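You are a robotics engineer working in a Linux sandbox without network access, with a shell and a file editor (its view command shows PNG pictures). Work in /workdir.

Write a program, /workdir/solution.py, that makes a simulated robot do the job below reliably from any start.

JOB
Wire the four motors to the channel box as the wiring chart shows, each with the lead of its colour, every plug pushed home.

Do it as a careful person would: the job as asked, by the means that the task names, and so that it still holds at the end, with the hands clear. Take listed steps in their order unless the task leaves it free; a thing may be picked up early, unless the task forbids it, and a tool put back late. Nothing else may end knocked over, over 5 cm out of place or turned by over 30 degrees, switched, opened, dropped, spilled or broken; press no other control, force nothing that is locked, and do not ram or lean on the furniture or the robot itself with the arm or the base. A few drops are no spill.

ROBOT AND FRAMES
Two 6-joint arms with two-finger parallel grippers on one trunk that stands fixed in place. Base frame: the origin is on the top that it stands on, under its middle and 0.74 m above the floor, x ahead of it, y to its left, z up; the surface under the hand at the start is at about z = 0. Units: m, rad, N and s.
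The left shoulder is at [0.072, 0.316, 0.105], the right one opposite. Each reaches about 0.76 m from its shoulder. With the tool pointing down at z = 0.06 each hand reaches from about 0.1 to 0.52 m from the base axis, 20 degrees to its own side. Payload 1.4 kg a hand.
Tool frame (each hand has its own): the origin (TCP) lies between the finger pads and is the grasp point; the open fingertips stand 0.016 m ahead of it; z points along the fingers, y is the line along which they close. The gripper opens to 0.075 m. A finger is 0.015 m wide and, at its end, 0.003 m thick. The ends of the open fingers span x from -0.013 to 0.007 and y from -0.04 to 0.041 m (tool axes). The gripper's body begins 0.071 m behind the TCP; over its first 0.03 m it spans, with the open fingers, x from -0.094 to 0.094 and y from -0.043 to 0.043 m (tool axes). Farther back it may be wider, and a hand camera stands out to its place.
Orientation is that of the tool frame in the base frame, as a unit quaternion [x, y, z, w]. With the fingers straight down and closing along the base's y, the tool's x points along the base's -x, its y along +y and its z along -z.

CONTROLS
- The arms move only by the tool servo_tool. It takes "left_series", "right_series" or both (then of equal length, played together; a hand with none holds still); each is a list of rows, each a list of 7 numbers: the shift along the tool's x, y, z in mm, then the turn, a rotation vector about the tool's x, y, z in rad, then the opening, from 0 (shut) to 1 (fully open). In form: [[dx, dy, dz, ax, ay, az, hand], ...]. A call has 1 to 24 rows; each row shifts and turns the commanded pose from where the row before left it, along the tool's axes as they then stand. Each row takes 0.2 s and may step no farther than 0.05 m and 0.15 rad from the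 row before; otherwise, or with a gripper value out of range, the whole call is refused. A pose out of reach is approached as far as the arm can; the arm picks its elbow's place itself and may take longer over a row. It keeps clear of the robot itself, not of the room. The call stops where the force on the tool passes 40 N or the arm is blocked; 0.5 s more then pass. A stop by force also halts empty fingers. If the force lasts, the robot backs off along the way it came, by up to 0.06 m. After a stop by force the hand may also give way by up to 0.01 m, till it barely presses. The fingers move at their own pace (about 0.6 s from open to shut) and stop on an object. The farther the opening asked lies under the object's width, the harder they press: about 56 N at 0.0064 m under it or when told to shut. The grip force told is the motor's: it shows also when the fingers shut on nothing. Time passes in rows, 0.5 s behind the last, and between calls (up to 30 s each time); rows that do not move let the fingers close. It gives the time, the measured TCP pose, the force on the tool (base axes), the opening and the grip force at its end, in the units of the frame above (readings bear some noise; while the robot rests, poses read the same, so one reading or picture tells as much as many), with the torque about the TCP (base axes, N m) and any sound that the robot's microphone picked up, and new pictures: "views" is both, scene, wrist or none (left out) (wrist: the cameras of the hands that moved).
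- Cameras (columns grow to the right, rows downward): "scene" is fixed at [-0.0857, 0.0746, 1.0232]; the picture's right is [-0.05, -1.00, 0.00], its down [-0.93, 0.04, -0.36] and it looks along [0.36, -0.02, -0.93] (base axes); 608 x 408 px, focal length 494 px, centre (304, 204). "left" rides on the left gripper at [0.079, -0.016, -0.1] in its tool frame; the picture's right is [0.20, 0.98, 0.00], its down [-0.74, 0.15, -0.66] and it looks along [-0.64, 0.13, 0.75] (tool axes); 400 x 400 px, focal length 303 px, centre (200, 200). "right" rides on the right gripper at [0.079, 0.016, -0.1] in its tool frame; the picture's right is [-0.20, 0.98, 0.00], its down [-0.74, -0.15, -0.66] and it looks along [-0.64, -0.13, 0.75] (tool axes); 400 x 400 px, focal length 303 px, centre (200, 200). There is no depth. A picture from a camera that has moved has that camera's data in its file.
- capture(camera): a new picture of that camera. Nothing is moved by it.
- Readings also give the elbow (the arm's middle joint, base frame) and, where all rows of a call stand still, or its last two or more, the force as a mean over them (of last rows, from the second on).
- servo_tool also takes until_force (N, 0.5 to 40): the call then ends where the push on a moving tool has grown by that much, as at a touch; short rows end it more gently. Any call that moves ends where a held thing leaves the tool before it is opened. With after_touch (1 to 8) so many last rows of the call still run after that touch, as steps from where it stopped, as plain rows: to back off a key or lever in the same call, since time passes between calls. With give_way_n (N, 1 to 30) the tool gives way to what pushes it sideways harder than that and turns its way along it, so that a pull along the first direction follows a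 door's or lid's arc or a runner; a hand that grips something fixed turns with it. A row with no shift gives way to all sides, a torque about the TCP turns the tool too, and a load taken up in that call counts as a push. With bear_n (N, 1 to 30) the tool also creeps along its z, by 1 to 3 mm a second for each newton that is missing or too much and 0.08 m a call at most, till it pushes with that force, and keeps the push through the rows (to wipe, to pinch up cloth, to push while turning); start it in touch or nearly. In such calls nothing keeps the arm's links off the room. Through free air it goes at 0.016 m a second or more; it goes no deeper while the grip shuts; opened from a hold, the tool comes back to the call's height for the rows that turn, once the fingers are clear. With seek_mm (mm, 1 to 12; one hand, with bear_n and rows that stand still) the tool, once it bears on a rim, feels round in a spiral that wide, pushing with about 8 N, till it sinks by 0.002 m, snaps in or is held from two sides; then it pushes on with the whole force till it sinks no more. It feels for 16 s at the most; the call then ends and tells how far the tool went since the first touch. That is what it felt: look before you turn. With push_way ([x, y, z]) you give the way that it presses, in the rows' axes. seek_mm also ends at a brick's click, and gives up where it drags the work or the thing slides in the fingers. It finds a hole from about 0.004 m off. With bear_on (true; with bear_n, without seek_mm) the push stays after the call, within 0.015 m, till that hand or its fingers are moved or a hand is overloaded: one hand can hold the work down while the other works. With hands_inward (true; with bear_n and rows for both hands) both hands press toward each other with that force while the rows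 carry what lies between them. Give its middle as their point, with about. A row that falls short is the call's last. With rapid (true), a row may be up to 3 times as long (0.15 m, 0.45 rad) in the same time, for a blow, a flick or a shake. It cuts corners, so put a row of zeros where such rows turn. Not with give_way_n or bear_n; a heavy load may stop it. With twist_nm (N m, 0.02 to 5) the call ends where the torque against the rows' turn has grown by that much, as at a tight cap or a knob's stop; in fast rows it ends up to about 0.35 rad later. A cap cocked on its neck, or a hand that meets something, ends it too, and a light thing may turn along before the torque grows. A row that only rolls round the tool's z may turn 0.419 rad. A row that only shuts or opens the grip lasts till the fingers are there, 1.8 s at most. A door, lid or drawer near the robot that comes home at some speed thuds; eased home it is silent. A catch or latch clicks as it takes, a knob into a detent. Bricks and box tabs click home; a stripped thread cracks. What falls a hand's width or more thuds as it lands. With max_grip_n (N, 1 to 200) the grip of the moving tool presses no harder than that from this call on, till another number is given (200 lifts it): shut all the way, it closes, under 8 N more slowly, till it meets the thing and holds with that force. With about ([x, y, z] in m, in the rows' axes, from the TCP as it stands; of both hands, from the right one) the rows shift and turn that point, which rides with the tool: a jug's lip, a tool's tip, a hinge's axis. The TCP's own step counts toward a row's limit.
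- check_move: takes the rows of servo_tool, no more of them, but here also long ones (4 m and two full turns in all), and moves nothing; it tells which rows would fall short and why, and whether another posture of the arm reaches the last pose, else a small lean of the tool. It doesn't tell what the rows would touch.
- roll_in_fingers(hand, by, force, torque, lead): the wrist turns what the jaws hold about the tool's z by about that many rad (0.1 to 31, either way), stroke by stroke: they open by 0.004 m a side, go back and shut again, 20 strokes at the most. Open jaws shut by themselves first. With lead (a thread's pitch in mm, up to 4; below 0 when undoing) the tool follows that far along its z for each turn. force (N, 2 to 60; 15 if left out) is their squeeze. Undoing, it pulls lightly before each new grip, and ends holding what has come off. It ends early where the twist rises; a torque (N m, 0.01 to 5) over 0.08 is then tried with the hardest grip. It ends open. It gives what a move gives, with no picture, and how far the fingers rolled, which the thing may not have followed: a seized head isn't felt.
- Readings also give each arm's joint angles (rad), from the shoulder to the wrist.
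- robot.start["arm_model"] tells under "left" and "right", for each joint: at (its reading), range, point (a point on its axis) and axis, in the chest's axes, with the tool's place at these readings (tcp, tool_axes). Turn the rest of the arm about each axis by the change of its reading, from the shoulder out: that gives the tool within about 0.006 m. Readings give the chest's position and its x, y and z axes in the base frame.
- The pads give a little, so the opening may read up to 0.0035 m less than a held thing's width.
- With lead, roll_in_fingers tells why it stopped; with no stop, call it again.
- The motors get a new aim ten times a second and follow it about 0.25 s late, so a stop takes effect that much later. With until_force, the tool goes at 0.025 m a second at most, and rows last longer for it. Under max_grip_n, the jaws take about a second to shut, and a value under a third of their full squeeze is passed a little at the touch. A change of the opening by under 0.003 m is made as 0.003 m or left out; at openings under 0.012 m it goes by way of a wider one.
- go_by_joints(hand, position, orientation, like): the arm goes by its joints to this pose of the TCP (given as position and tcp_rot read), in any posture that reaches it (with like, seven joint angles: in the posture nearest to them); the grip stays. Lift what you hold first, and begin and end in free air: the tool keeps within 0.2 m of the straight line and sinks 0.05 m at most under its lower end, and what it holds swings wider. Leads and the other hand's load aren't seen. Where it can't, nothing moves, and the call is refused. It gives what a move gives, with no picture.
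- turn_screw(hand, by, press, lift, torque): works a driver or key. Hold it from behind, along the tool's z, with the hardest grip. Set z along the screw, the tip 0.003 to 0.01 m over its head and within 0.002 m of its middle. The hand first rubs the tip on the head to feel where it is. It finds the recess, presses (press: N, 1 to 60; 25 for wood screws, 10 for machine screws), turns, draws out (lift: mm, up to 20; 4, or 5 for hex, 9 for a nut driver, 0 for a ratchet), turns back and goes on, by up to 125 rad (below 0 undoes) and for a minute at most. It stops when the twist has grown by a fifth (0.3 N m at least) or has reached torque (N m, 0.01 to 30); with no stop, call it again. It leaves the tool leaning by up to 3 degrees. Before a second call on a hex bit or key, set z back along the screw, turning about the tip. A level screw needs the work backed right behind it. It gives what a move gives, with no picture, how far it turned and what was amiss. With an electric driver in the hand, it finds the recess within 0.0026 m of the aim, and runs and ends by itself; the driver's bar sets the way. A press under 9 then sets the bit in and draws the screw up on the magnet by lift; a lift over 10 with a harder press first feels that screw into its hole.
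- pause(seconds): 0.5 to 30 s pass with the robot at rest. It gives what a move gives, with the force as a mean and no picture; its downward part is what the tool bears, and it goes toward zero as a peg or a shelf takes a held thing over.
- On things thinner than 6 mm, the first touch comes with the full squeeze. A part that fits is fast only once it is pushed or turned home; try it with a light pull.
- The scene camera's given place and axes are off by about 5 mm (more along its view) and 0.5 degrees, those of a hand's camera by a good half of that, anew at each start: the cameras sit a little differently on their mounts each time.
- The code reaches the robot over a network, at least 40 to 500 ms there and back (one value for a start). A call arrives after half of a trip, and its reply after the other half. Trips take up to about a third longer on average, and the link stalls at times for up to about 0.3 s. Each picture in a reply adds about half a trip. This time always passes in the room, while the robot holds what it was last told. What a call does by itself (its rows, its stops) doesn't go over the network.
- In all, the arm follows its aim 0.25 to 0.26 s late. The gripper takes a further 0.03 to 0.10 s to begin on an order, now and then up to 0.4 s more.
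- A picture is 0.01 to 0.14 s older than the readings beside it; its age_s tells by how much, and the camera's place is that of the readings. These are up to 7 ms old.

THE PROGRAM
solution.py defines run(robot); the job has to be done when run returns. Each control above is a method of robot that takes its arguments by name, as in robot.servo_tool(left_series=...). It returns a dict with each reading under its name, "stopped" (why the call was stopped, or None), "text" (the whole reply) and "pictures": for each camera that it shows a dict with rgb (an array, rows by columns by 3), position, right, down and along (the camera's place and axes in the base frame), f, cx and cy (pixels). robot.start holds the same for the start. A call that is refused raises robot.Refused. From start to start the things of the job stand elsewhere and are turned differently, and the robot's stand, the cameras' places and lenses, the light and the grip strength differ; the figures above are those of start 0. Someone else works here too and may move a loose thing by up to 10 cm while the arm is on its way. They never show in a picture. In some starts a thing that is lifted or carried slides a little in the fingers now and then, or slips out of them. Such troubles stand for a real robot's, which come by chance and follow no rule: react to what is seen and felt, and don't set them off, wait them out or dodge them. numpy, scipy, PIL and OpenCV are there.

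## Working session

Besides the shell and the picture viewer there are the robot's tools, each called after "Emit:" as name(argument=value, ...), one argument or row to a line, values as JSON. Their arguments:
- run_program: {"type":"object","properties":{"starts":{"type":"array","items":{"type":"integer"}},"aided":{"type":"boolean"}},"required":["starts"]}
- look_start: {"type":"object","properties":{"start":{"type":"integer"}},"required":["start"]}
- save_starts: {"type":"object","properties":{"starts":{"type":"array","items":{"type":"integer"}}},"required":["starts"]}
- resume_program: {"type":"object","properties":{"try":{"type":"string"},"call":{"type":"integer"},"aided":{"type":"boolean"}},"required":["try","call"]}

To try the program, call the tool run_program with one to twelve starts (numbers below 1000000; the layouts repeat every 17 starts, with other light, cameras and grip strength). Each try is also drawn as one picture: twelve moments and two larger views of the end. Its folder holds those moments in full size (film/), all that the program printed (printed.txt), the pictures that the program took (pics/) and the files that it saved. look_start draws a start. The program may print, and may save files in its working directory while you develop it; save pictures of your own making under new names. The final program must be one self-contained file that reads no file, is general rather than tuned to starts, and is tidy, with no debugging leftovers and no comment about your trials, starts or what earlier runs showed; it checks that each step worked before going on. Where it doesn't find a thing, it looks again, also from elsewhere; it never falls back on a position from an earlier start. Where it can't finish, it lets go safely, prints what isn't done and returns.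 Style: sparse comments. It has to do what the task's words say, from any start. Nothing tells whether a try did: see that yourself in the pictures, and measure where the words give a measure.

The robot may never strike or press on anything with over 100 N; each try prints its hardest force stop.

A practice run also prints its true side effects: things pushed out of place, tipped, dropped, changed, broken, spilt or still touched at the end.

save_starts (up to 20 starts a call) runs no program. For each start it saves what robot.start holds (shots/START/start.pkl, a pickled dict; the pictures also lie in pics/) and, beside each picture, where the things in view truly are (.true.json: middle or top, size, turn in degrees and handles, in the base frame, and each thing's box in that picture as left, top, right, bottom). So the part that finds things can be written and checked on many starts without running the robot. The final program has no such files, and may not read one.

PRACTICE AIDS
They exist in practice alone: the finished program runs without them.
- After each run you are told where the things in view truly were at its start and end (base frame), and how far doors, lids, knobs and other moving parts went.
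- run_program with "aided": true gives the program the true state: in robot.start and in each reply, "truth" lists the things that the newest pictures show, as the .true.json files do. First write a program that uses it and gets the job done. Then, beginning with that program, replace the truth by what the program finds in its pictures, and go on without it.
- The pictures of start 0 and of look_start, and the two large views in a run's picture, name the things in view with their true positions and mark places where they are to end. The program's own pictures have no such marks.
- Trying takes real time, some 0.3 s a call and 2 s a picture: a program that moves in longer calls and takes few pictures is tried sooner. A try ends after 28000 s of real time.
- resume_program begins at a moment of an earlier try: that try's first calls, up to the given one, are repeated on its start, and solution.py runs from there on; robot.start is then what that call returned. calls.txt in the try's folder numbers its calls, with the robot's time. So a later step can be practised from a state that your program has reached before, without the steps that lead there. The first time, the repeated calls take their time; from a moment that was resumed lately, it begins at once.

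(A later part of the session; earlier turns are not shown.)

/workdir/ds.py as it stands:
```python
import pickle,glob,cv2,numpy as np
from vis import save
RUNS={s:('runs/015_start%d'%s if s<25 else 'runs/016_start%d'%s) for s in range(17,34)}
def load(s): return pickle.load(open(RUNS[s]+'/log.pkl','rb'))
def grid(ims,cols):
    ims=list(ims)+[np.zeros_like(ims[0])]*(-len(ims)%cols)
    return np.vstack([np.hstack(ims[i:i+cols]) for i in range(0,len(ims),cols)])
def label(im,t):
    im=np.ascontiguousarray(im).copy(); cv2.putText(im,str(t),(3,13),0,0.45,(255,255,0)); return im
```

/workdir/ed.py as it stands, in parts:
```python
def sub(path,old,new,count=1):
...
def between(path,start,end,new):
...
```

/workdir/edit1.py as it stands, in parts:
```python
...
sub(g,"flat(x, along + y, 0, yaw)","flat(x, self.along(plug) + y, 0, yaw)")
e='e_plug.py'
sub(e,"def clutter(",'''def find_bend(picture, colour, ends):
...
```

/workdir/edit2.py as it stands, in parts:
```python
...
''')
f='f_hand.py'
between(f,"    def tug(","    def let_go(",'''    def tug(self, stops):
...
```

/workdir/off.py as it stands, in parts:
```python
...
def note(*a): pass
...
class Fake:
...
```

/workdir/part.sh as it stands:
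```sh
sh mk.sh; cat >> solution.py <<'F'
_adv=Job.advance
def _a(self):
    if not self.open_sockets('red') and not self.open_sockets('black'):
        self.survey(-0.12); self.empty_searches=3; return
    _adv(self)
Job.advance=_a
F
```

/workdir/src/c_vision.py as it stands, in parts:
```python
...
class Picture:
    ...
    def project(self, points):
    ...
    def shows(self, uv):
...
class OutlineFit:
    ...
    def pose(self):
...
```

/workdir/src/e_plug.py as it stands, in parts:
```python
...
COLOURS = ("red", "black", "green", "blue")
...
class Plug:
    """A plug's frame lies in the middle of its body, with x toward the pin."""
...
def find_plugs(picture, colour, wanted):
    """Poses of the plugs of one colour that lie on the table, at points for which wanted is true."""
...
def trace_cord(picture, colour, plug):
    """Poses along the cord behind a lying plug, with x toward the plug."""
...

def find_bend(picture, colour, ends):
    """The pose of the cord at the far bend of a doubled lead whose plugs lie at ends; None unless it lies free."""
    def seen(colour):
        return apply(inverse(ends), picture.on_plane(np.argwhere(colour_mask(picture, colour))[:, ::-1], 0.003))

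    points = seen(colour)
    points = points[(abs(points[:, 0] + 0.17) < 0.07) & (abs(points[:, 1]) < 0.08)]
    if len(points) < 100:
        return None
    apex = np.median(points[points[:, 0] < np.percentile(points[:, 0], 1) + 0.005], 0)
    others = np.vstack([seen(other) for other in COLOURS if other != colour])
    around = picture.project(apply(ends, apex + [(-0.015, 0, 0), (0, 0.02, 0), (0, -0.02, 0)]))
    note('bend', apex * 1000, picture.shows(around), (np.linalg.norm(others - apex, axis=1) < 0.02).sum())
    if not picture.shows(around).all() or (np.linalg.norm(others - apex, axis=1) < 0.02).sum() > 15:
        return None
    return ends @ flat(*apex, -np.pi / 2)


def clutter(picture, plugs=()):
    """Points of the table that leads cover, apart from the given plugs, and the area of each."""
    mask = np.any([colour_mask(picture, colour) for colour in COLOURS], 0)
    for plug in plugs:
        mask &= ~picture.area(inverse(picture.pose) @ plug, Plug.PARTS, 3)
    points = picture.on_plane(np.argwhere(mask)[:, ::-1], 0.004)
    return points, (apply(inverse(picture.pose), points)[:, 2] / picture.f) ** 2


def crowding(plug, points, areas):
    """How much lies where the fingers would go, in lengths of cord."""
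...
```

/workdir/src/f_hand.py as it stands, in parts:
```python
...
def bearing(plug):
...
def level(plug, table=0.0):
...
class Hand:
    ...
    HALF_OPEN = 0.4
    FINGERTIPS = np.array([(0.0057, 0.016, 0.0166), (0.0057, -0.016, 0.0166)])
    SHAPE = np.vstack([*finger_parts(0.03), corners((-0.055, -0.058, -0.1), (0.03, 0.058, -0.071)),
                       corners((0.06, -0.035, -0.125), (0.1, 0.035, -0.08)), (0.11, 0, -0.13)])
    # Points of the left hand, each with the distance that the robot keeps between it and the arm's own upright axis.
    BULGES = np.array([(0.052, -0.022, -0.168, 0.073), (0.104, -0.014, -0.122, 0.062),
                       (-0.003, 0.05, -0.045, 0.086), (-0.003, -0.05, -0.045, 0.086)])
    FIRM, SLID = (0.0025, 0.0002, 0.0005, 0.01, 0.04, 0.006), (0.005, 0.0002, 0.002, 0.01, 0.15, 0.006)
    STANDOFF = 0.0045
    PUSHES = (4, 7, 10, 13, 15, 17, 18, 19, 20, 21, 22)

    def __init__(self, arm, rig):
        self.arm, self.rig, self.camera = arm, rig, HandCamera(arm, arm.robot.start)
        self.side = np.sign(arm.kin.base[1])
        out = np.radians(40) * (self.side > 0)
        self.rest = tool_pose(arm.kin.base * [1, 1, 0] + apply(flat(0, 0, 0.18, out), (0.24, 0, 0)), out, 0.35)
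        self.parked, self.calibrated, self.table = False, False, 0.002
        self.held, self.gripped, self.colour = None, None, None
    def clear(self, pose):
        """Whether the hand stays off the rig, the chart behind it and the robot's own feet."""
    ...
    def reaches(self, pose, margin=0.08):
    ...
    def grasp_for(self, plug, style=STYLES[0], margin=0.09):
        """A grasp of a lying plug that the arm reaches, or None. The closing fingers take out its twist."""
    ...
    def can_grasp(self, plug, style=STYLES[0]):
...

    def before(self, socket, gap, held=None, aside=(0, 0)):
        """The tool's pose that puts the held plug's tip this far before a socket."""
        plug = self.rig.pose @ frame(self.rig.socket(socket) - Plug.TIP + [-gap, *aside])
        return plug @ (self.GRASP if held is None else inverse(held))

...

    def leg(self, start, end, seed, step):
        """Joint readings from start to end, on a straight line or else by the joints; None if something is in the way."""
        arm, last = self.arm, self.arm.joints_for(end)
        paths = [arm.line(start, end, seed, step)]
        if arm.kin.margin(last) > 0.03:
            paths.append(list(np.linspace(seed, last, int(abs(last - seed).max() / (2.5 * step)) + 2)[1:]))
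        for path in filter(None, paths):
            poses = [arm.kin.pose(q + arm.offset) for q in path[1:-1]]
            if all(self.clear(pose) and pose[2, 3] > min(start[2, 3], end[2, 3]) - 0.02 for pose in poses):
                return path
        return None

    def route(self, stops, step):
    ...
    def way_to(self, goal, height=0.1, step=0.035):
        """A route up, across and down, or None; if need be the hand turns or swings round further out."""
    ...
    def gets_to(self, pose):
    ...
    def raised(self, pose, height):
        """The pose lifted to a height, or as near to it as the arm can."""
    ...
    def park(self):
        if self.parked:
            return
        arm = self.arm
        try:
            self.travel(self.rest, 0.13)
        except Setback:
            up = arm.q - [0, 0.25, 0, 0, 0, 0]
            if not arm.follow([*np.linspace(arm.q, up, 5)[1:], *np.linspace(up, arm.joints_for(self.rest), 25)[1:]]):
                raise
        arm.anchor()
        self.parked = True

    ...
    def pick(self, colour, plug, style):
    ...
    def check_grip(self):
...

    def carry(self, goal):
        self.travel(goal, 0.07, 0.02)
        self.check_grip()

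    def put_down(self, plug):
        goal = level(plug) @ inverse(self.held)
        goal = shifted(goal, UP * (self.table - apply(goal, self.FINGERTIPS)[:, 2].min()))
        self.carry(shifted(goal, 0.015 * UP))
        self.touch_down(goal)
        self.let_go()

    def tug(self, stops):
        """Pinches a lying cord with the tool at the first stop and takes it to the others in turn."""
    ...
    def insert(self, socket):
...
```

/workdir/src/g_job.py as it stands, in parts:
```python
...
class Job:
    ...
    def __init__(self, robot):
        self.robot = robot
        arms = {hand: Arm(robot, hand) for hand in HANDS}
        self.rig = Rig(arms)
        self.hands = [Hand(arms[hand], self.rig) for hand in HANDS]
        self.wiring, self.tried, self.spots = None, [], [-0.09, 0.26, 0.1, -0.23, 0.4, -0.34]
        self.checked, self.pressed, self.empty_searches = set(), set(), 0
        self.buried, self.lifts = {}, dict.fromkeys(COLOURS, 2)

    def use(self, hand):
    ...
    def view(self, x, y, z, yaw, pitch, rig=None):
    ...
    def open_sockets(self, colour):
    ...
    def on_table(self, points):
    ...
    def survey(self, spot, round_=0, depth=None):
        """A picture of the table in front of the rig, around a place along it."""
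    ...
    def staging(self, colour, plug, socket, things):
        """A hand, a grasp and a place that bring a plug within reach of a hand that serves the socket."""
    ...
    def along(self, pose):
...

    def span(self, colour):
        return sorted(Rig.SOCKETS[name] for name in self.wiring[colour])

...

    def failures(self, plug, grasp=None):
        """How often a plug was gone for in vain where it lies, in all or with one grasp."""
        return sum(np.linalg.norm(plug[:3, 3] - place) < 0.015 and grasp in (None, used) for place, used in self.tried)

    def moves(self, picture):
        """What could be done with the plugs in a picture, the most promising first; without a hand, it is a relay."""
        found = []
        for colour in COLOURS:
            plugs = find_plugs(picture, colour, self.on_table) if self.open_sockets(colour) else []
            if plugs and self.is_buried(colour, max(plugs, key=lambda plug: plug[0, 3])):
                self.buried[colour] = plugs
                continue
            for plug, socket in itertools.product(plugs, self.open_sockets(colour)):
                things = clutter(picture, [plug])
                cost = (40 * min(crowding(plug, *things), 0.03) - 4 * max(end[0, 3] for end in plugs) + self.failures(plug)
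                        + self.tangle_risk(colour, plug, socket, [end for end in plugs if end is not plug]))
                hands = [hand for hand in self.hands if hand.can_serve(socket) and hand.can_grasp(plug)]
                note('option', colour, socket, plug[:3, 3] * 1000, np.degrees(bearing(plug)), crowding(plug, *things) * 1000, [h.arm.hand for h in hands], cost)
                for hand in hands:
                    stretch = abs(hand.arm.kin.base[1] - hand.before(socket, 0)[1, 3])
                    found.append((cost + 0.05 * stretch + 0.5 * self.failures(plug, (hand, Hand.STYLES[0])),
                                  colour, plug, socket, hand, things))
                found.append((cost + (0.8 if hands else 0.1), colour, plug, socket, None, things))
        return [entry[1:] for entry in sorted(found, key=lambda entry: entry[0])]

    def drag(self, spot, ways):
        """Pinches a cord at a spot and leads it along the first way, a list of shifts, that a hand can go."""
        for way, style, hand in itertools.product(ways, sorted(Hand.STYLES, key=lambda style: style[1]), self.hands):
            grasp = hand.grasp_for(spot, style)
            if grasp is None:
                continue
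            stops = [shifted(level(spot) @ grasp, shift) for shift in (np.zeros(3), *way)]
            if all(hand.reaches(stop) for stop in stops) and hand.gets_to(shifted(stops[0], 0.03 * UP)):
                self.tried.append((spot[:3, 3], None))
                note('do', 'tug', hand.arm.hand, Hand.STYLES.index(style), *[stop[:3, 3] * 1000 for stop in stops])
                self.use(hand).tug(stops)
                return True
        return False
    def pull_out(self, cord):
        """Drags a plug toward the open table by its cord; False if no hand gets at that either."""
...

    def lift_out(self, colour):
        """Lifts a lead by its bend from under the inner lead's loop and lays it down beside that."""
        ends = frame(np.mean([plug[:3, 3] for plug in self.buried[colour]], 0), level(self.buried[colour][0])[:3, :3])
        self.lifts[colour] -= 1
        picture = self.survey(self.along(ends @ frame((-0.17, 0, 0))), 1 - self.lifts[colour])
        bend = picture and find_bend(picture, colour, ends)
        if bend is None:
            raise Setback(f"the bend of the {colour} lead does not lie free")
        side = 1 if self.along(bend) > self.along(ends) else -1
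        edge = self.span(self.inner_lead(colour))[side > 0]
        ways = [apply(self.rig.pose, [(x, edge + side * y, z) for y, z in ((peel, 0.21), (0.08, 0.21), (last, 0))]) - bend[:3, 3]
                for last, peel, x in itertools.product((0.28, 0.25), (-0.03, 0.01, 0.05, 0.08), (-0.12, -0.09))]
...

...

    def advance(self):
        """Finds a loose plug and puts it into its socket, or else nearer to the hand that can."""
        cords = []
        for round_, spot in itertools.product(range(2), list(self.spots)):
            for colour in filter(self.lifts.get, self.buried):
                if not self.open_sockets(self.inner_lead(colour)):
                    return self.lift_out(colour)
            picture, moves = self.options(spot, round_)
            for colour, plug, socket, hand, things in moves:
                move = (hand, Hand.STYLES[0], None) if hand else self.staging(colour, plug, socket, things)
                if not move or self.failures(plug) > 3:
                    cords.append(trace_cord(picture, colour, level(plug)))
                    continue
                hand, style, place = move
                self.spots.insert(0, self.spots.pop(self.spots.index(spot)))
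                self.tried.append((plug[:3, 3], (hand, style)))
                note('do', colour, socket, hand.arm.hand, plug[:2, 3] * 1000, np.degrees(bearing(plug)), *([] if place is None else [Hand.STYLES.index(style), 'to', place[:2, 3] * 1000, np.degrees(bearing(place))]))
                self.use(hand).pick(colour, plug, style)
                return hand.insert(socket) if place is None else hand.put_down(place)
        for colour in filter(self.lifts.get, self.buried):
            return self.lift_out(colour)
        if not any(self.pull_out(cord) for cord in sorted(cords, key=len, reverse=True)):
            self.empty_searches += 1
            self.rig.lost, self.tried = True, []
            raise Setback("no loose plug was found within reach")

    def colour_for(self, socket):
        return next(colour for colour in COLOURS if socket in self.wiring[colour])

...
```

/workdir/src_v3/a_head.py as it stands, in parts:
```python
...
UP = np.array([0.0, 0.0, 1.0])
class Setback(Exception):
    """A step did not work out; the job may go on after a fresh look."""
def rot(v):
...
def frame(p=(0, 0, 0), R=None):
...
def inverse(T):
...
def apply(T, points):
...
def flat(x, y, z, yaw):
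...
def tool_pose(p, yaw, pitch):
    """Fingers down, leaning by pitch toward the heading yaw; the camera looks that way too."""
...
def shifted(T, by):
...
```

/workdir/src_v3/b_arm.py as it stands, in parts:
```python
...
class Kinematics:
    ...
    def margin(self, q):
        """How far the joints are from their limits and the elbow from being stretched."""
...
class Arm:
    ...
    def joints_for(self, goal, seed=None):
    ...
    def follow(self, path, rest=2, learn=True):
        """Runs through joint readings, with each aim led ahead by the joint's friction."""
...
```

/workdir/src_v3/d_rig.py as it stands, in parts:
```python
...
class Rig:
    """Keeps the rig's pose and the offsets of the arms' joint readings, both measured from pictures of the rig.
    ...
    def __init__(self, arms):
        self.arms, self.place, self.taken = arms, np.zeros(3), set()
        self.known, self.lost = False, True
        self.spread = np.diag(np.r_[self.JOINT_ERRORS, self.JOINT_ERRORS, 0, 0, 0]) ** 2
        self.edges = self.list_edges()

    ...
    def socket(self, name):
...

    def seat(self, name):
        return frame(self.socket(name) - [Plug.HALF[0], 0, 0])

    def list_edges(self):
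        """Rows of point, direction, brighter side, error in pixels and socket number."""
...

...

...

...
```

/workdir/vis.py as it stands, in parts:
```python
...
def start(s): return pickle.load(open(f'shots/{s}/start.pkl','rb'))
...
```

View /workdir/v/a.png

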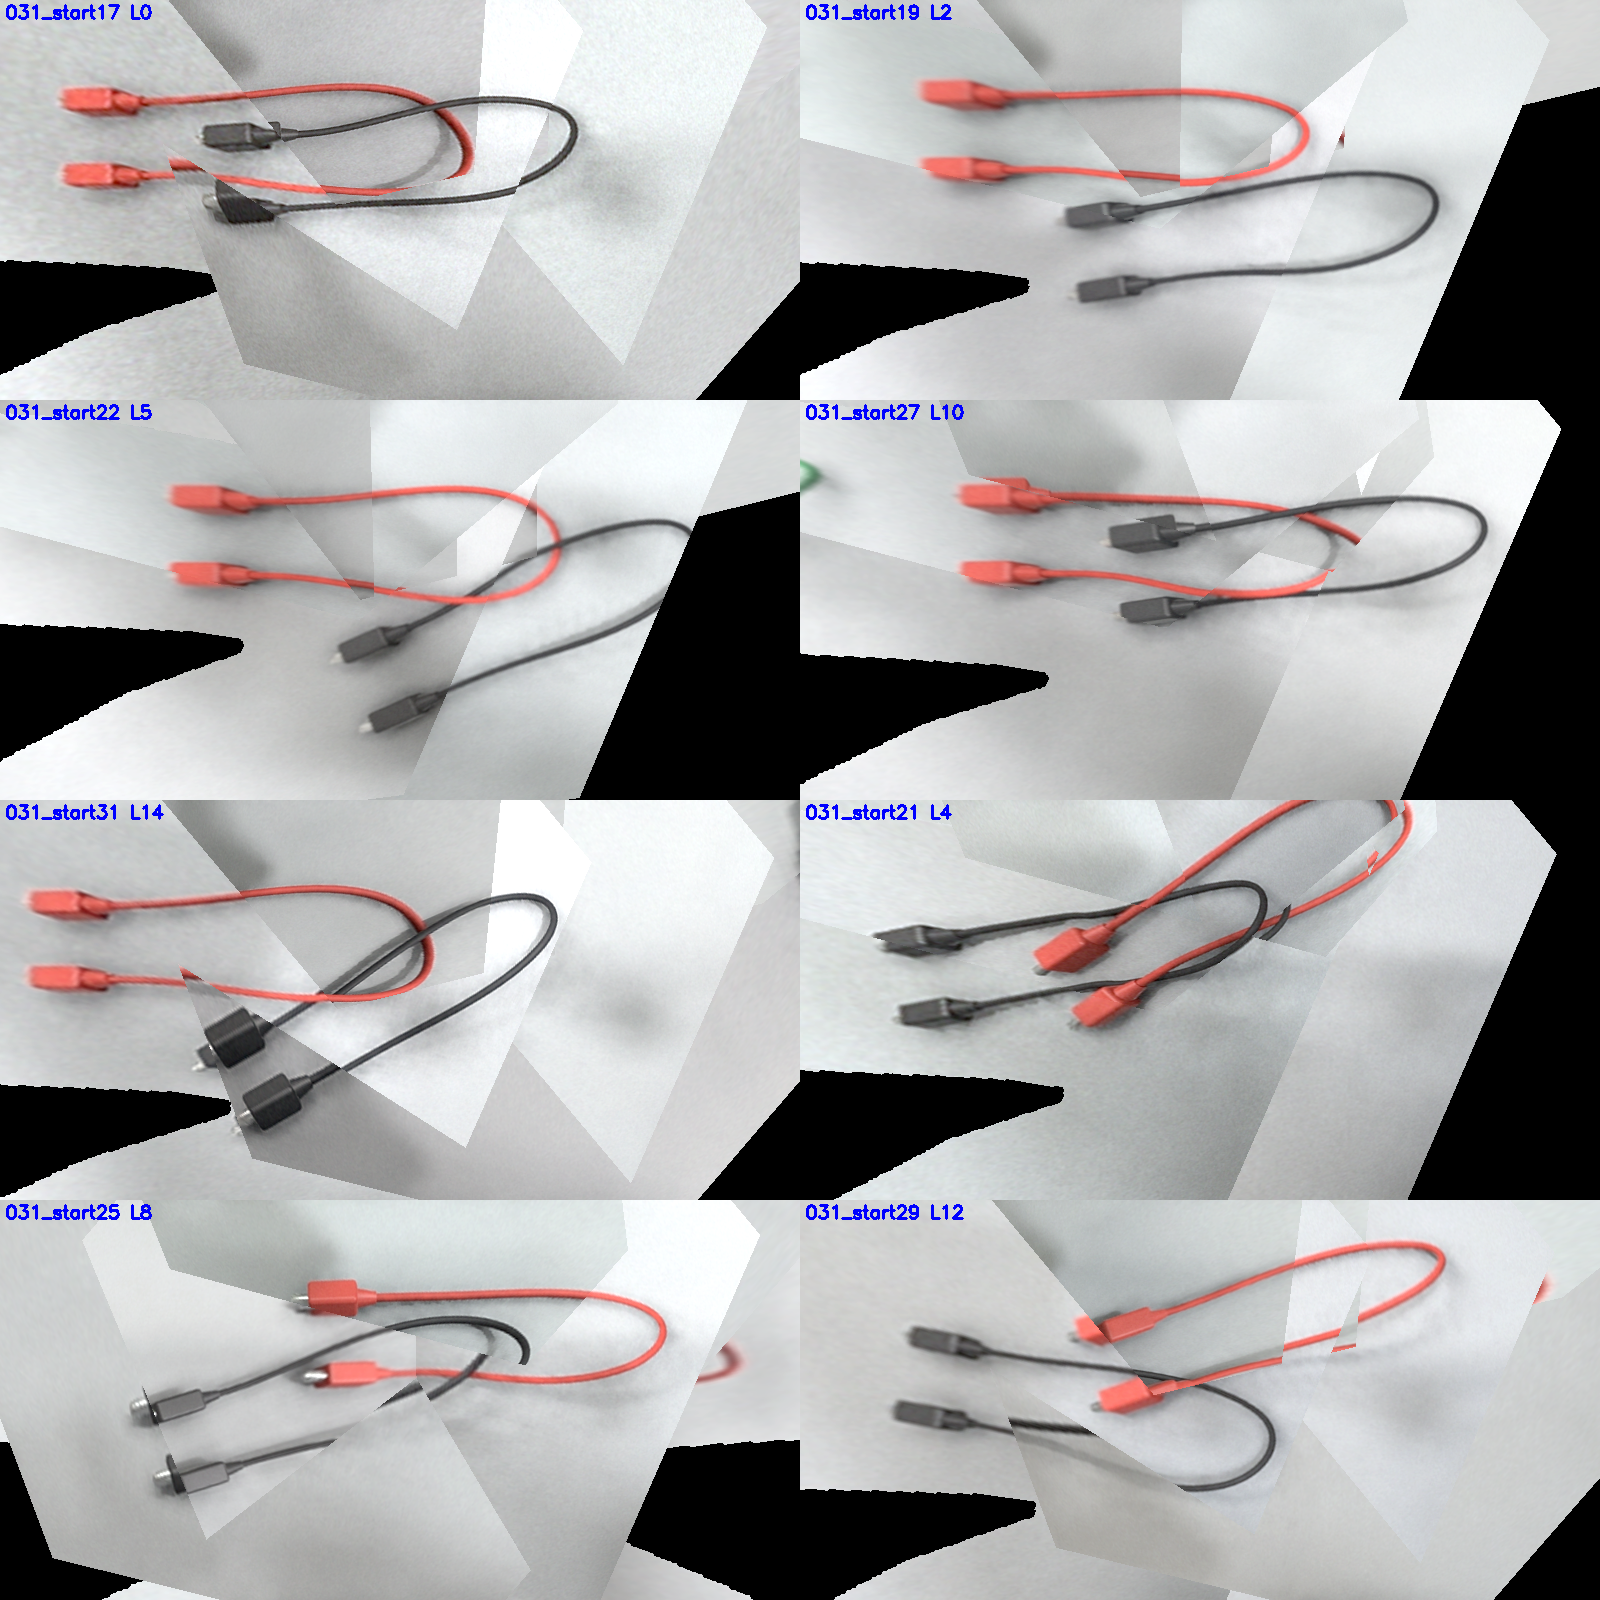

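```bash
cd /workdir; cat t20.py; cat t18.py | head -30; cat ed.py; diff src_v3/g_job.py src/g_job.py | grep -E '^<' | cut -c1-170
```

```text
from off import *
import pickle
S=pickle.load(open('shots/15/start.pkl','rb')); J=Job(Fake(S)); J.rig.place=np.array([0.344,0.063,0]); J.rig.known=True
h=J.hands[1]; print(h.arm.kin.base,h.arm.kin.limits)
for st in range(4):
  for x in (0.22,0.25,0.28):
    P=flat(x,-0.31,0.0058,0)@grasp_pose(*Hand.STYLES[st][:2]); q=h.arm.joints_for(P); print(st,x,h.clear(P),q,h.arm.kin.margin(q))
from off import *
from fv import fits
def pic(f):
    p=Picture(f['data'],f['pose']); p.free=np.unpackbits(f['free'])[:160000].reshape(400,400).astype(np.float32); return p
if __name__=='__main__':
    ims=[]
    for run,i in (('029_start56',118),('029_start56',124)):
        F=fits(run); f=F[i]; p=pic(f); g=F[i-2 if i==118 else i-1]; plug=level(g['pose']@g['T'])
        print([ (t['name'],t['centre']) for t in f['truth'] if 'black plug' in t['name']])
        for turn in (0,np.pi):
            o=plug_outline(p,'black',plug@flat(0,0,0,turn),Plug.LYING); uv=o.lay(o.x)[1]
            o.search(30,12); print(o.x*1000); o.refine((5,3,2,2)); print(o.share,o.seen,o.pose[:3,3]*1000)
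            im=np.ascontiguousarray(draw(o,1)); 
            for u in uv: cv2.circle(im,(399-int(u[0]),399-int(u[1])),0,(0,255,255),-1)
            ims.append(im)
    cv2.imwrite('v/a.png',np.hstack(ims)[...,::-1])
def sub(path,old,new,count=1):
    path='/workdir/src/'+path; s=open(path).read(); assert old in s,(path,old); open(path,'w').write(s.replace(old,new,count))
def between(path,start,end,new):
    path='/workdir/src/'+path; s=open(path).read(); i=s.index(start); j=s.index(end,i+1) if end else len(s); open(path,'w').write(s[:i]+new+s[j:])
<         self.wiring, self.tried, self.spots = None, [], [-0.04, 0.26, 0.11, -0.2, 0.4, -0.32]
<     def survey(self, spot, round_):
<         middle = np.array([0.055 - self.rig.place[0] / 2, spot])
<         along = apply(inverse(self.rig.pose), plug[:3, 3])[1]
<             place = self.rig.pose @ flat(x, along + y, 0, yaw)
<                 cost = np.linalg.norm(step) - 0.4 * step @ place[:3, 0] + 0.04 * abs(yaw) + 5 * crowding(place, *things)
<     def would_bar(self, colour, plug, socket):
<         """Whether the lead would then hang before empty sockets, though its plug lies in no other lead's way."""
<         empty = [y for name, y in Rig.SOCKETS.items() if name not in self.rig.taken and name not in self.wiring[colour]]
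<         low, high = sorted(Rig.SOCKETS[name] for name in self.wiring[colour])
<         along = apply(inverse(self.rig.pose), plug[:3, 3])[1]
<         return (self.open_sockets(colour) == [socket] and any(low < y < high for y in empty)
<                 and all(abs(along - y) > 0.07 for y in empty))
<             sockets = sorted(self.open_sockets(colour), key=Rig.SOCKETS.get)
<             for plug in find_plugs(picture, colour, self.on_table) if sockets else []:
<                 for order, socket in enumerate(sockets):
<                     cost = (40 * min(crowding(plug, *things), 0.03) + 0.02 * order - 4 * plug[0, 3]
<                             + 0.4 * self.would_bar(colour, plug, socket) + self.failures(plug))
<                     hands = [hand for hand in self.hands if hand.can_serve(socket) and hand.can_grasp(plug)]
<                     note('option', colour, socket, plug[:3, 3] * 1000, np.degrees(bearing(plug)), crowding(plug, *things) * 1000, [h.arm.hand for h in hands], cost)
<                     for hand in hands:
<                         stretch = abs(hand.arm.kin.base[1] - hand.before(socket, 0)[1, 3])
<                         found.append((cost + 0.05 * stretch + 0.5 * self.failures(plug, (hand, Hand.STYLES[0])),
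<                                       colour, plug, socket, hand, things))
<                     found.append((cost + (0.8 if hands else 0.1), colour, plug, socket, None, things))
<     def pull_out(self, cord):
<         """Drags a plug toward the open table by its cord; False if no hand gets at that either."""
<         for spot, style, hand in itertools.product(sorted(cord, key=self.failures), Hand.STYLES, self.hands):
<             start = level(spot) @ grasp
<             for back, x in itertools.product((0.06, 0.03), (-0.12, -0.09, -0.15)):
<                 off = apply(inverse(self.rig.pose) @ spot, (-back, 0, 0))[0] - x
<                 end = shifted(start, -back * spot[:3, 0] - np.clip(off, -0.1, 0.1) * self.rig.pose[:3, 0])
<                 if hand.reaches(end) and hand.gets_to(shifted(start, 0.03 * UP)):
<                     self.tried.append((spot[:3, 3], None))
<                     note('do', 'tug', hand.arm.hand, Hand.STYLES.index(style), start[:2, 3] * 1000, end[:2, 3] * 1000)
<                     self.use(hand).tug(start, end)
<                     return True
<             picture = self.survey(spot, round_)
<             for colour, plug, socket, hand, things in self.moves(picture) if picture else []:
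```

```bash
cd /workdir; cp -r src src_v4; cat > t21.py <<'F'
from off import *
import pickle
S=pickle.load(open('shots/15/start.pkl','rb')); J=Job(Fake(S)); J.rig.known=True
h=J.hands[1]; print(h.arm.kin.limits.T)
for place in ((0.402,0.2),(0.397,0.175),(0.392,0.146),(0.346,0.133),(0.402,0.22)):
  J.rig.place=np.array([*place,0])
  for s in ('2','4'):
    o=[]
    for roll in (0,0.1,0.2,0.3,0.4):
        ps=[shifted(J.rig.pose@frame(J.rig.socket(s)-Plug.TIP-[g,0,0],rot([roll,0,0]))@h.GRASP,z*UP) for g,z in ((-0.009,0),(-0.009,0.035),(0.03,0.03))]
        o.append('%s%.2f'%('' if all(h.clear(p) for p in ps) else 'X',min(h.arm.kin.margin(h.arm.joints_for(p)) for p in ps)))
    print(place,s,o)
J.rig.place=np.array([0.4,0.1,0])
for z in (0.44,0.27):
  print('z',z)
  for x in (0.35,0.3,0.25,0.2,0.15):
    row=[]
    for y in np.arange(0.3,-0.45,-0.05):
        d=np.array([x,y])-h.arm.kin.base[:2]
        row.append(next(('%.1f'%p for p in (0.2,0.5,0.8,1.1,1.4,1.7) if h.reaches(tool_pose((x,y,z),np.arctan2(d[1],d[0]),p))),' - '))
    print(x,' '.join(row))
F
python t21.py
```

```text
[[-2.58 -1.54  0.03 -1.54  0.03 -2.06]
 [ 3.02  2.06  3.05  1.54  3.11  2.06]]
(0.402, 0.2) 2 ['-1.00', '-1.00', '-1.00', '-1.00', '0.15']
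(0.402, 0.2) 4 ['-1.00', '0.16', '0.24', '0.30', '0.36']
(0.397, 0.175) 2 ['-1.00', '-1.00', '-1.00', '0.16', '0.24']
(0.397, 0.175) 4 ['0.17', '0.24', '0.31', '0.36', '0.40']
(0.392, 0.146) 2 ['-1.00', '0.03', '0.18', '0.26', '0.32']
(0.392, 0.146) 4 ['0.26', '0.32', '0.37', '0.41', '0.45']
(0.346, 0.133) 2 ['0.10', '0.21', '0.28', '0.34', '0.39']
(0.346, 0.133) 4 ['0.34', '0.39', '0.43', '0.48', '0.51']
(0.402, 0.22) 2 ['-1.00', '-1.00', '-1.00', '-1.00', '0.01']
(0.402, 0.22) 4 ['-1.00', '0.04', '0.18', '0.26', '0.32']
z 0.44
0.35  -  1.7 1.7 1.4 1.4 1.4 1.4 1.4 1.1 1.1 1.1 1.1 1.1 1.1 1.1
0.3  -  1.7 1.7 1.4 1.4 1.4 1.4 1.1 1.1 1.1 1.1 1.1 1.7 1.1 1.1
0.25 1.7 1.7 1.4 1.4 1.4 1.4 1.1 1.1 1.1 1.7  -   -   -   -   - 
0.2 1.7 1.7 1.4 1.4 1.4 1.1 1.1 1.1 1.1  -   -   -   -   -   - 
0.15 1.7 1.7 1.4 1.4 1.4 1.1 1.1 1.1  -   -   -   -   -   -   - 
z 0.27
0.35 1.4 1.4 1.1 1.1 0.8 0.8 0.8 0.5 0.5 0.5 0.5 0.5 0.5 0.5 0.5
0.3 1.4 1.1 1.1 0.8 0.8 0.8 0.5 0.5 0.5 0.5 0.5 0.5 0.5 0.5 0.5
0.25 1.4 1.1 1.1 0.8 0.8 0.8 0.5 0.5 0.5 0.5 0.5  -   -   -  0.5
0.2 1.1 1.1 0.8 0.8 0.8 0.5 0.5 0.5 0.5  -   -   -   -   -   - 
0.15 1.7 1.1 0.8 0.8 0.8 0.5 0.5 0.5 0.5  -   -   -   -   -   - 
```

```bash
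cd /workdir; cat > edit3.py <<'F'
from ed import *
sub('d_rig.py',"""        self.known, self.lost = False, True
""","""        self.known, self.lost, self.rolls = False, True, dict.fromkeys(self.SOCKETS, 0.0)
""")
between('d_rig.py','    def seat(self','    def list_edges',"""    def seat(self, name, roll=None):
        \"\"\"The pose of a plug that is home in a socket.\"\"\"
        return frame(self.socket(name) - [Plug.HALF[0], 0, 0], rot([self.rolls[name] if roll is None else roll, 0, 0]))

""")
between('e_plug.py','def find_bend','def clutter','')
sub('e_plug.py','''def clutter(picture, plugs=()):''','''def clutter(picture, plugs=(), colours=COLOURS):''')
sub('e_plug.py','''for colour in COLOURS], 0)
    for plug''','''for colour in colours], 0)
    for plug''')
between('f_hand.py','    def before(self','    def leg(','''    def before(self, socket, gap, held=None, aside=(0, 0), roll=None):
        """The tool's pose that puts the held plug's tip this far before a socket."""
        plug = self.rig.pose @ shifted(self.rig.seat(socket, roll), [Plug.HALF[0] - Plug.TIP[0] - gap, *aside])
        return plug @ (self.GRASP if held is None else inverse(held))

    def roll_for(self, socket):
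        """The least lean toward its own side with which the hand reaches a socket, or None."""
        for roll in -self.side * np.arange(0, 0.5, 0.075):
            if all(self.reaches(shifted(self.before(socket, gap, roll=roll), height * UP), margin)
                   for gap, height, margin in ((-0.009, 0, 0.2), (-0.009, 0.035, 0.12), (0.03, 0.03, 0.09))):
                return roll
        return None

    def can_serve(self, socket):
        return self.roll_for(socket) is not None

    def aloft(self, place, height):
        """A pose high over a place, or a little inward of it, with the hand pointing outward; None if there is none."""
        out = place[:2] - self.arm.kin.base[:2]
        poses = (tool_pose((*(place[:2] - shift * out / np.linalg.norm(out)), height), np.arctan2(out[1], out[0]), pitch)
                 for shift in (0, 0.04, -0.04, -0.08) for pitch in (0.5, 0.8, 1.1, 1.4))
        return next(filter(self.reaches, poses), None)

    def laying(self, place):
        """The tool's poses that set a hanging plug on the table and draw it straight to lie at place, or None."""
        stops = [self.aloft(apply(place, (along, 0, 0)), height) for along, height in ((0.05, self.HANG), (-0.27, 0.25))]
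        return None if any(stop is None for stop in stops) else stops

''')
sub('f_hand.py',"    STANDOFF = 0.0045\n","    STANDOFF, HANG = 0.0045, 0.43\n")
between('f_hand.py','    def carry(self','    def put_down','''    def haul(self, path):
        """Takes the held plug along a route bit by bit, and back again if a cord holds the hand."""
        if path is None:
            raise Setback("no free way was found")
        arm, passed = self.arm, [self.arm.q]
        for q in path:
            free = arm.follow([q], rest=0)
            strain = np.linalg.norm((arm.kin.pose(q + arm.offset) - arm.pose)[:3, 3])
            note('haul', arm.pose[:3, 3] * 1000, strain * 1000)
            self.check_grip()
            if not free or strain > 0.018:
                arm.follow(passed[::-1])
                raise Setback(f"a cord holds the {self.colour} plug back")
            passed.append(q)

    def carry(self, goal):
        self.haul(self.way_to(goal, 0.07, 0.025))

    def lay_out(self, place):
        """Lifts the whole lead clear of the others by the held plug and lays its other plug down at place."""
        start = self.arm.pose
        stops = [start, self.raised(start, 0.12), self.aloft(start[:3, 3], self.HANG), *self.laying(place)]
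        self.haul(self.route([stop for stop in stops if stop is not None], 0.03))

''')
sub('f_hand.py',"""        arm = self.arm
        self.carry(shifted(self.before(socket, 0.022""","""        arm = self.arm
        self.rig.rolls[socket] = self.roll_for(socket) or 0.0
        note('roll', self.rig.rolls[socket])
        self.carry(shifted(self.before(socket, 0.022""")
sub('g_job.py',"""        self.buried, self.lifts = {}, dict.fromkeys(COLOURS, 2)
""","")
sub('g_job.py',"[-0.09, 0.26, 0.1, -0.23, 0.4, -0.34]","[-0.07, 0.26, 0.1, -0.21, 0.4, -0.33]")
between('g_job.py','    def span(self','    def failures','''    def resting_place(self, hand, colour, socket, picture):
        """A free place for a lead's second plug, from which a hand can take it to its socket; None if there is none."""
        other = next(name for name in self.wiring[colour] if name != socket)
        start, side = Rig.SOCKETS[socket], np.sign(Rig.SOCKETS[other] - Rig.SOCKETS[socket])
        pictures = [picture, *filter(None, [self.survey(start + 0.22 * side)])]
        points, areas = map(np.concatenate, zip(*(clutter(view, (), set(COLOURS) - {colour}) for view in pictures)))
        places = []
        for radius, angle, turn in itertools.product((0.21, 0.24, 0.27), np.arange(1.85, 3.2, 0.1), (-0.6, -0.3, 0)):
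            place = self.rig.pose @ flat(radius * np.cos(angle), start + side * radius * np.sin(angle), 0, side * (angle + turn))
            around = apply(place, [(0.03, 0, 0), (-0.03, 0, 0), (0, 0.03, 0), (0, -0.03, 0)])
            unseen = ~np.any([view.shows(view.project(around)) for view in pictures], 0)
            nearness = np.exp(-0.5 * (np.linalg.norm(points - place[:3, 3], axis=1) / 0.03) ** 2)
            if self.on_table(around + 0.035 * self.rig.pose[:3, 0]).all():
                places.append((250 * areas @ nearness + 0.01 * unseen.sum() + 0.006 * abs(angle + turn - 1.7)
                               + 0.003 * abs(turn) + 0.1 * abs(radius - 0.25), place))
        takers = [taker for taker in self.hands if taker.can_serve(other)]
        for cost, place in sorted(places, key=lambda entry: entry[0]):
            results = [place @ flat(0, 0, 0, turn) for turn in (-0.3, 0.3)]
            if any(all(map(taker.can_grasp, results)) for taker in takers) and hand.laying(place):
                note('place', place[:2, 3] * 1000, np.degrees(bearing(place)), cost * 1000)
                return place
        return None

''')
between('g_job.py','    def moves(self','    def pull_out','''    def moves(self, picture):
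        """What could be done with the plugs in a picture, the most promising first; without a hand, it is a relay."""
        found = []
        for colour in COLOURS:
            sockets = sorted(self.open_sockets(colour), key=Rig.SOCKETS.get)
            for plug in find_plugs(picture, colour, self.on_table) if sockets else []:
                things = clutter(picture, [plug])
                for order, socket in enumerate(sockets):
                    cost = (40 * min(crowding(plug, *things), 0.03) - 4 * plug[0, 3] + self.failures(plug)
                            + 0.3 * order + 0.8 * len(sockets))
                    hands = [hand for hand in self.hands if hand.can_serve(socket) and hand.can_grasp(plug)]
                    note('option', colour, socket, plug[:3, 3] * 1000, np.degrees(bearing(plug)), crowding(plug, *things) * 1000, [h.arm.hand for h in hands], cost)
                    for hand in hands:
                        found.append((cost + 0.2 * abs(hand.roll_for(socket)) + 0.5 * self.failures(plug, (hand, Hand.STYLES[0])),
                                      colour, plug, socket, hand, things))
                    found.append((cost + 0.9, colour, plug, socket, None, things))
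        return [entry[1:] for entry in sorted(found, key=lambda entry: entry[0])]

    def drag(self, spot, ways):
        """Pinches a cord at a spot and leads it along the first way, a list of shifts, that a hand can go."""
        for way, style, hand in itertools.product(ways, sorted(Hand.STYLES, key=lambda style: style[1]), self.hands):
            grasp = hand.grasp_for(spot, style)
            if grasp is None:
                continue
            stops = [shifted(level(spot) @ grasp, shift) for shift in (np.zeros(3), *way)]
            if all(hand.reaches(stop) for stop in stops) and hand.gets_to(shifted(stops[0], 0.03 * UP)):
                self.tried.append((spot[:3, 3], None))
                note('do', 'tug', hand.arm.hand, Hand.STYLES.index(style), *[stop[:3, 3] * 1000 for stop in stops])
                self.use(hand).tug(stops)
                return True
        return False

''')
between('g_job.py','    def lift_out','    def colour_for','''    def advance(self):
        """Finds a loose plug and puts it into its socket, or else nearer to the hand that can."""
        cords = []
        for round_, spot in itertools.product(range(2), list(self.spots)):
            picture = self.survey(spot, round_)
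            for colour, plug, socket, hand, things in self.moves(picture) if picture else []:
                move = (hand, Hand.STYLES[0], None) if hand else self.staging(colour, plug, socket, things)
                if not move or self.failures(plug) > 3:
                    cords.append(trace_cord(picture, colour, level(plug)))
                    continue
                hand, style, place = move
                self.spots.insert(0, self.spots.pop(self.spots.index(spot)))
                self.tried.append((plug[:3, 3], (hand, style)))
                note('do', colour, socket, hand.arm.hand, plug[:2, 3] * 1000, np.degrees(bearing(plug)), *([] if place is None else [Hand.STYLES.index(style), 'to', place[:2, 3] * 1000, np.degrees(bearing(place))]))
                begins = place is None and len(self.open_sockets(colour)) == 2
                rest = self.resting_place(hand, colour, socket, picture) if begins else None
                self.use(hand).pick(colour, plug, style)
                if rest is not None:
                    hand.lay_out(rest)
                    self.spots.insert(0, self.along(rest))
                return hand.insert(socket) if place is None else hand.put_down(place)
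        if not any(self.pull_out(cord) for cord in sorted(cords, key=len, reverse=True)):
            self.empty_searches += 1
            self.rig.lost, self.tried = True, []
            raise Setback("no loose plug was found within reach")

''')
F
python edit3.py; sh part.sh; cat off.py | head -30; python - <<'F'
import sys; sys.path.insert(0,'/workdir')
import os; os.chdir('/workdir')
from off import *
import pickle,time
S=pickle.load(open('shots/15/start.pkl','rb')); J=Job(Fake(S)); J.rig.known=True
for place in ((0.402,0.2),(0.344,0.063),(0.4,0)):
    J.rig.place=np.array([*place,0])
    for h in J.hands: print(place,h.arm.hand,{s:h.roll_for(s) for s in Rig.SOCKETS})
F
```

```text
import glob
for f in sorted(glob.glob('src/[a-h]_*.py')): exec(compile(open(f).read(),f,'exec'))
from ds import *
def note(*a): pass
import time
np.set_printoptions(suppress=True,linewidth=200,precision=2)
class Fake:
    def __init__(s,start): s.start=start
    def servo_tool(s,**k): return s.next
def setup(L):
    R=Fake(L[0]); arms={h:Arm(R,h) for h in HANDS}; cams={h:HandCamera(arms[h],L[0]) for h in HANDS}
    return R,arms,cams,Rig(arms)
def draw(fit,k=1):
    p=fit.picture; im=cv2.resize(np.clip(p.rgb*(0.6+0.4*p.free[...,None])*1.2,0,255).astype(np.uint8),None,fx=k,fy=k,interpolation=cv2.INTER_CUBIC)
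    for uv,m in zip(p.pixels(apply(fit.place(fit.x),fit.points)),fit.misses): cv2.circle(im,tuple(np.round(((uv+.5)*k-.5)*8).astype(int)),6,(255,255,0) if abs(m)<1.2 else (255,0,0),-1,cv2.LINE_AA,3)
    return im[::-1,::-1]
(0.402, 0.2) left {'FAN': np.float64(-0.0), 'LEFT': np.float64(-0.0), '1': np.float64(-0.0), '2': np.float64(-0.0), '3': np.float64(-0.0), '4': np.float64(-0.0), 'RIGHT': np.float64(-0.0), 'WINCH': np.float64(-0.0)}
(0.402, 0.2) right {'FAN': None, 'LEFT': None, '1': None, '2': np.float64(0.44999999999999996), '3': np.float64(0.3), '4': np.float64(0.15), 'RIGHT': np.float64(0.0), 'WINCH': np.float64(0.0)}
(0.344, 0.063) left {'FAN': np.float64(-0.0), 'LEFT': np.float64(-0.0), '1': np.float64(-0.0), '2': np.float64(-0.0), '3': np.float64(-0.0), '4': np.float64(-0.0), 'RIGHT': np.float64(-0.0), 'WINCH': np.float64(-0.0)}
(0.344, 0.063) right {'FAN': None, 'LEFT': np.float64(0.22499999999999998), '1': np.float64(0.0), '2': np.float64(0.0), '3': np.float64(0.0), '4': np.float64(0.0), 'RIGHT': np.float64(0.0), 'WINCH': np.float64(0.0)}
(0.4, 0) left {'FAN': np.float64(-0.0), 'LEFT': np.float64(-0.0), '1': np.float64(-0.0), '2': np.float64(-0.0), '3': np.float64(-0.0), '4': np.float64(-0.0), 'RIGHT': np.float64(-0.075), 'WINCH': np.float64(-0.375)}
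(0.4, 0) right {'FAN': np.float64(0.375), 'LEFT': np.float64(0.075), '1': np.float64(0.0), '2': np.float64(0.0), '3': np.float64(0.0), '4': np.float64(0.0), 'RIGHT': np.float64(0.0), 'WINCH': np.float64(0.0)}
```

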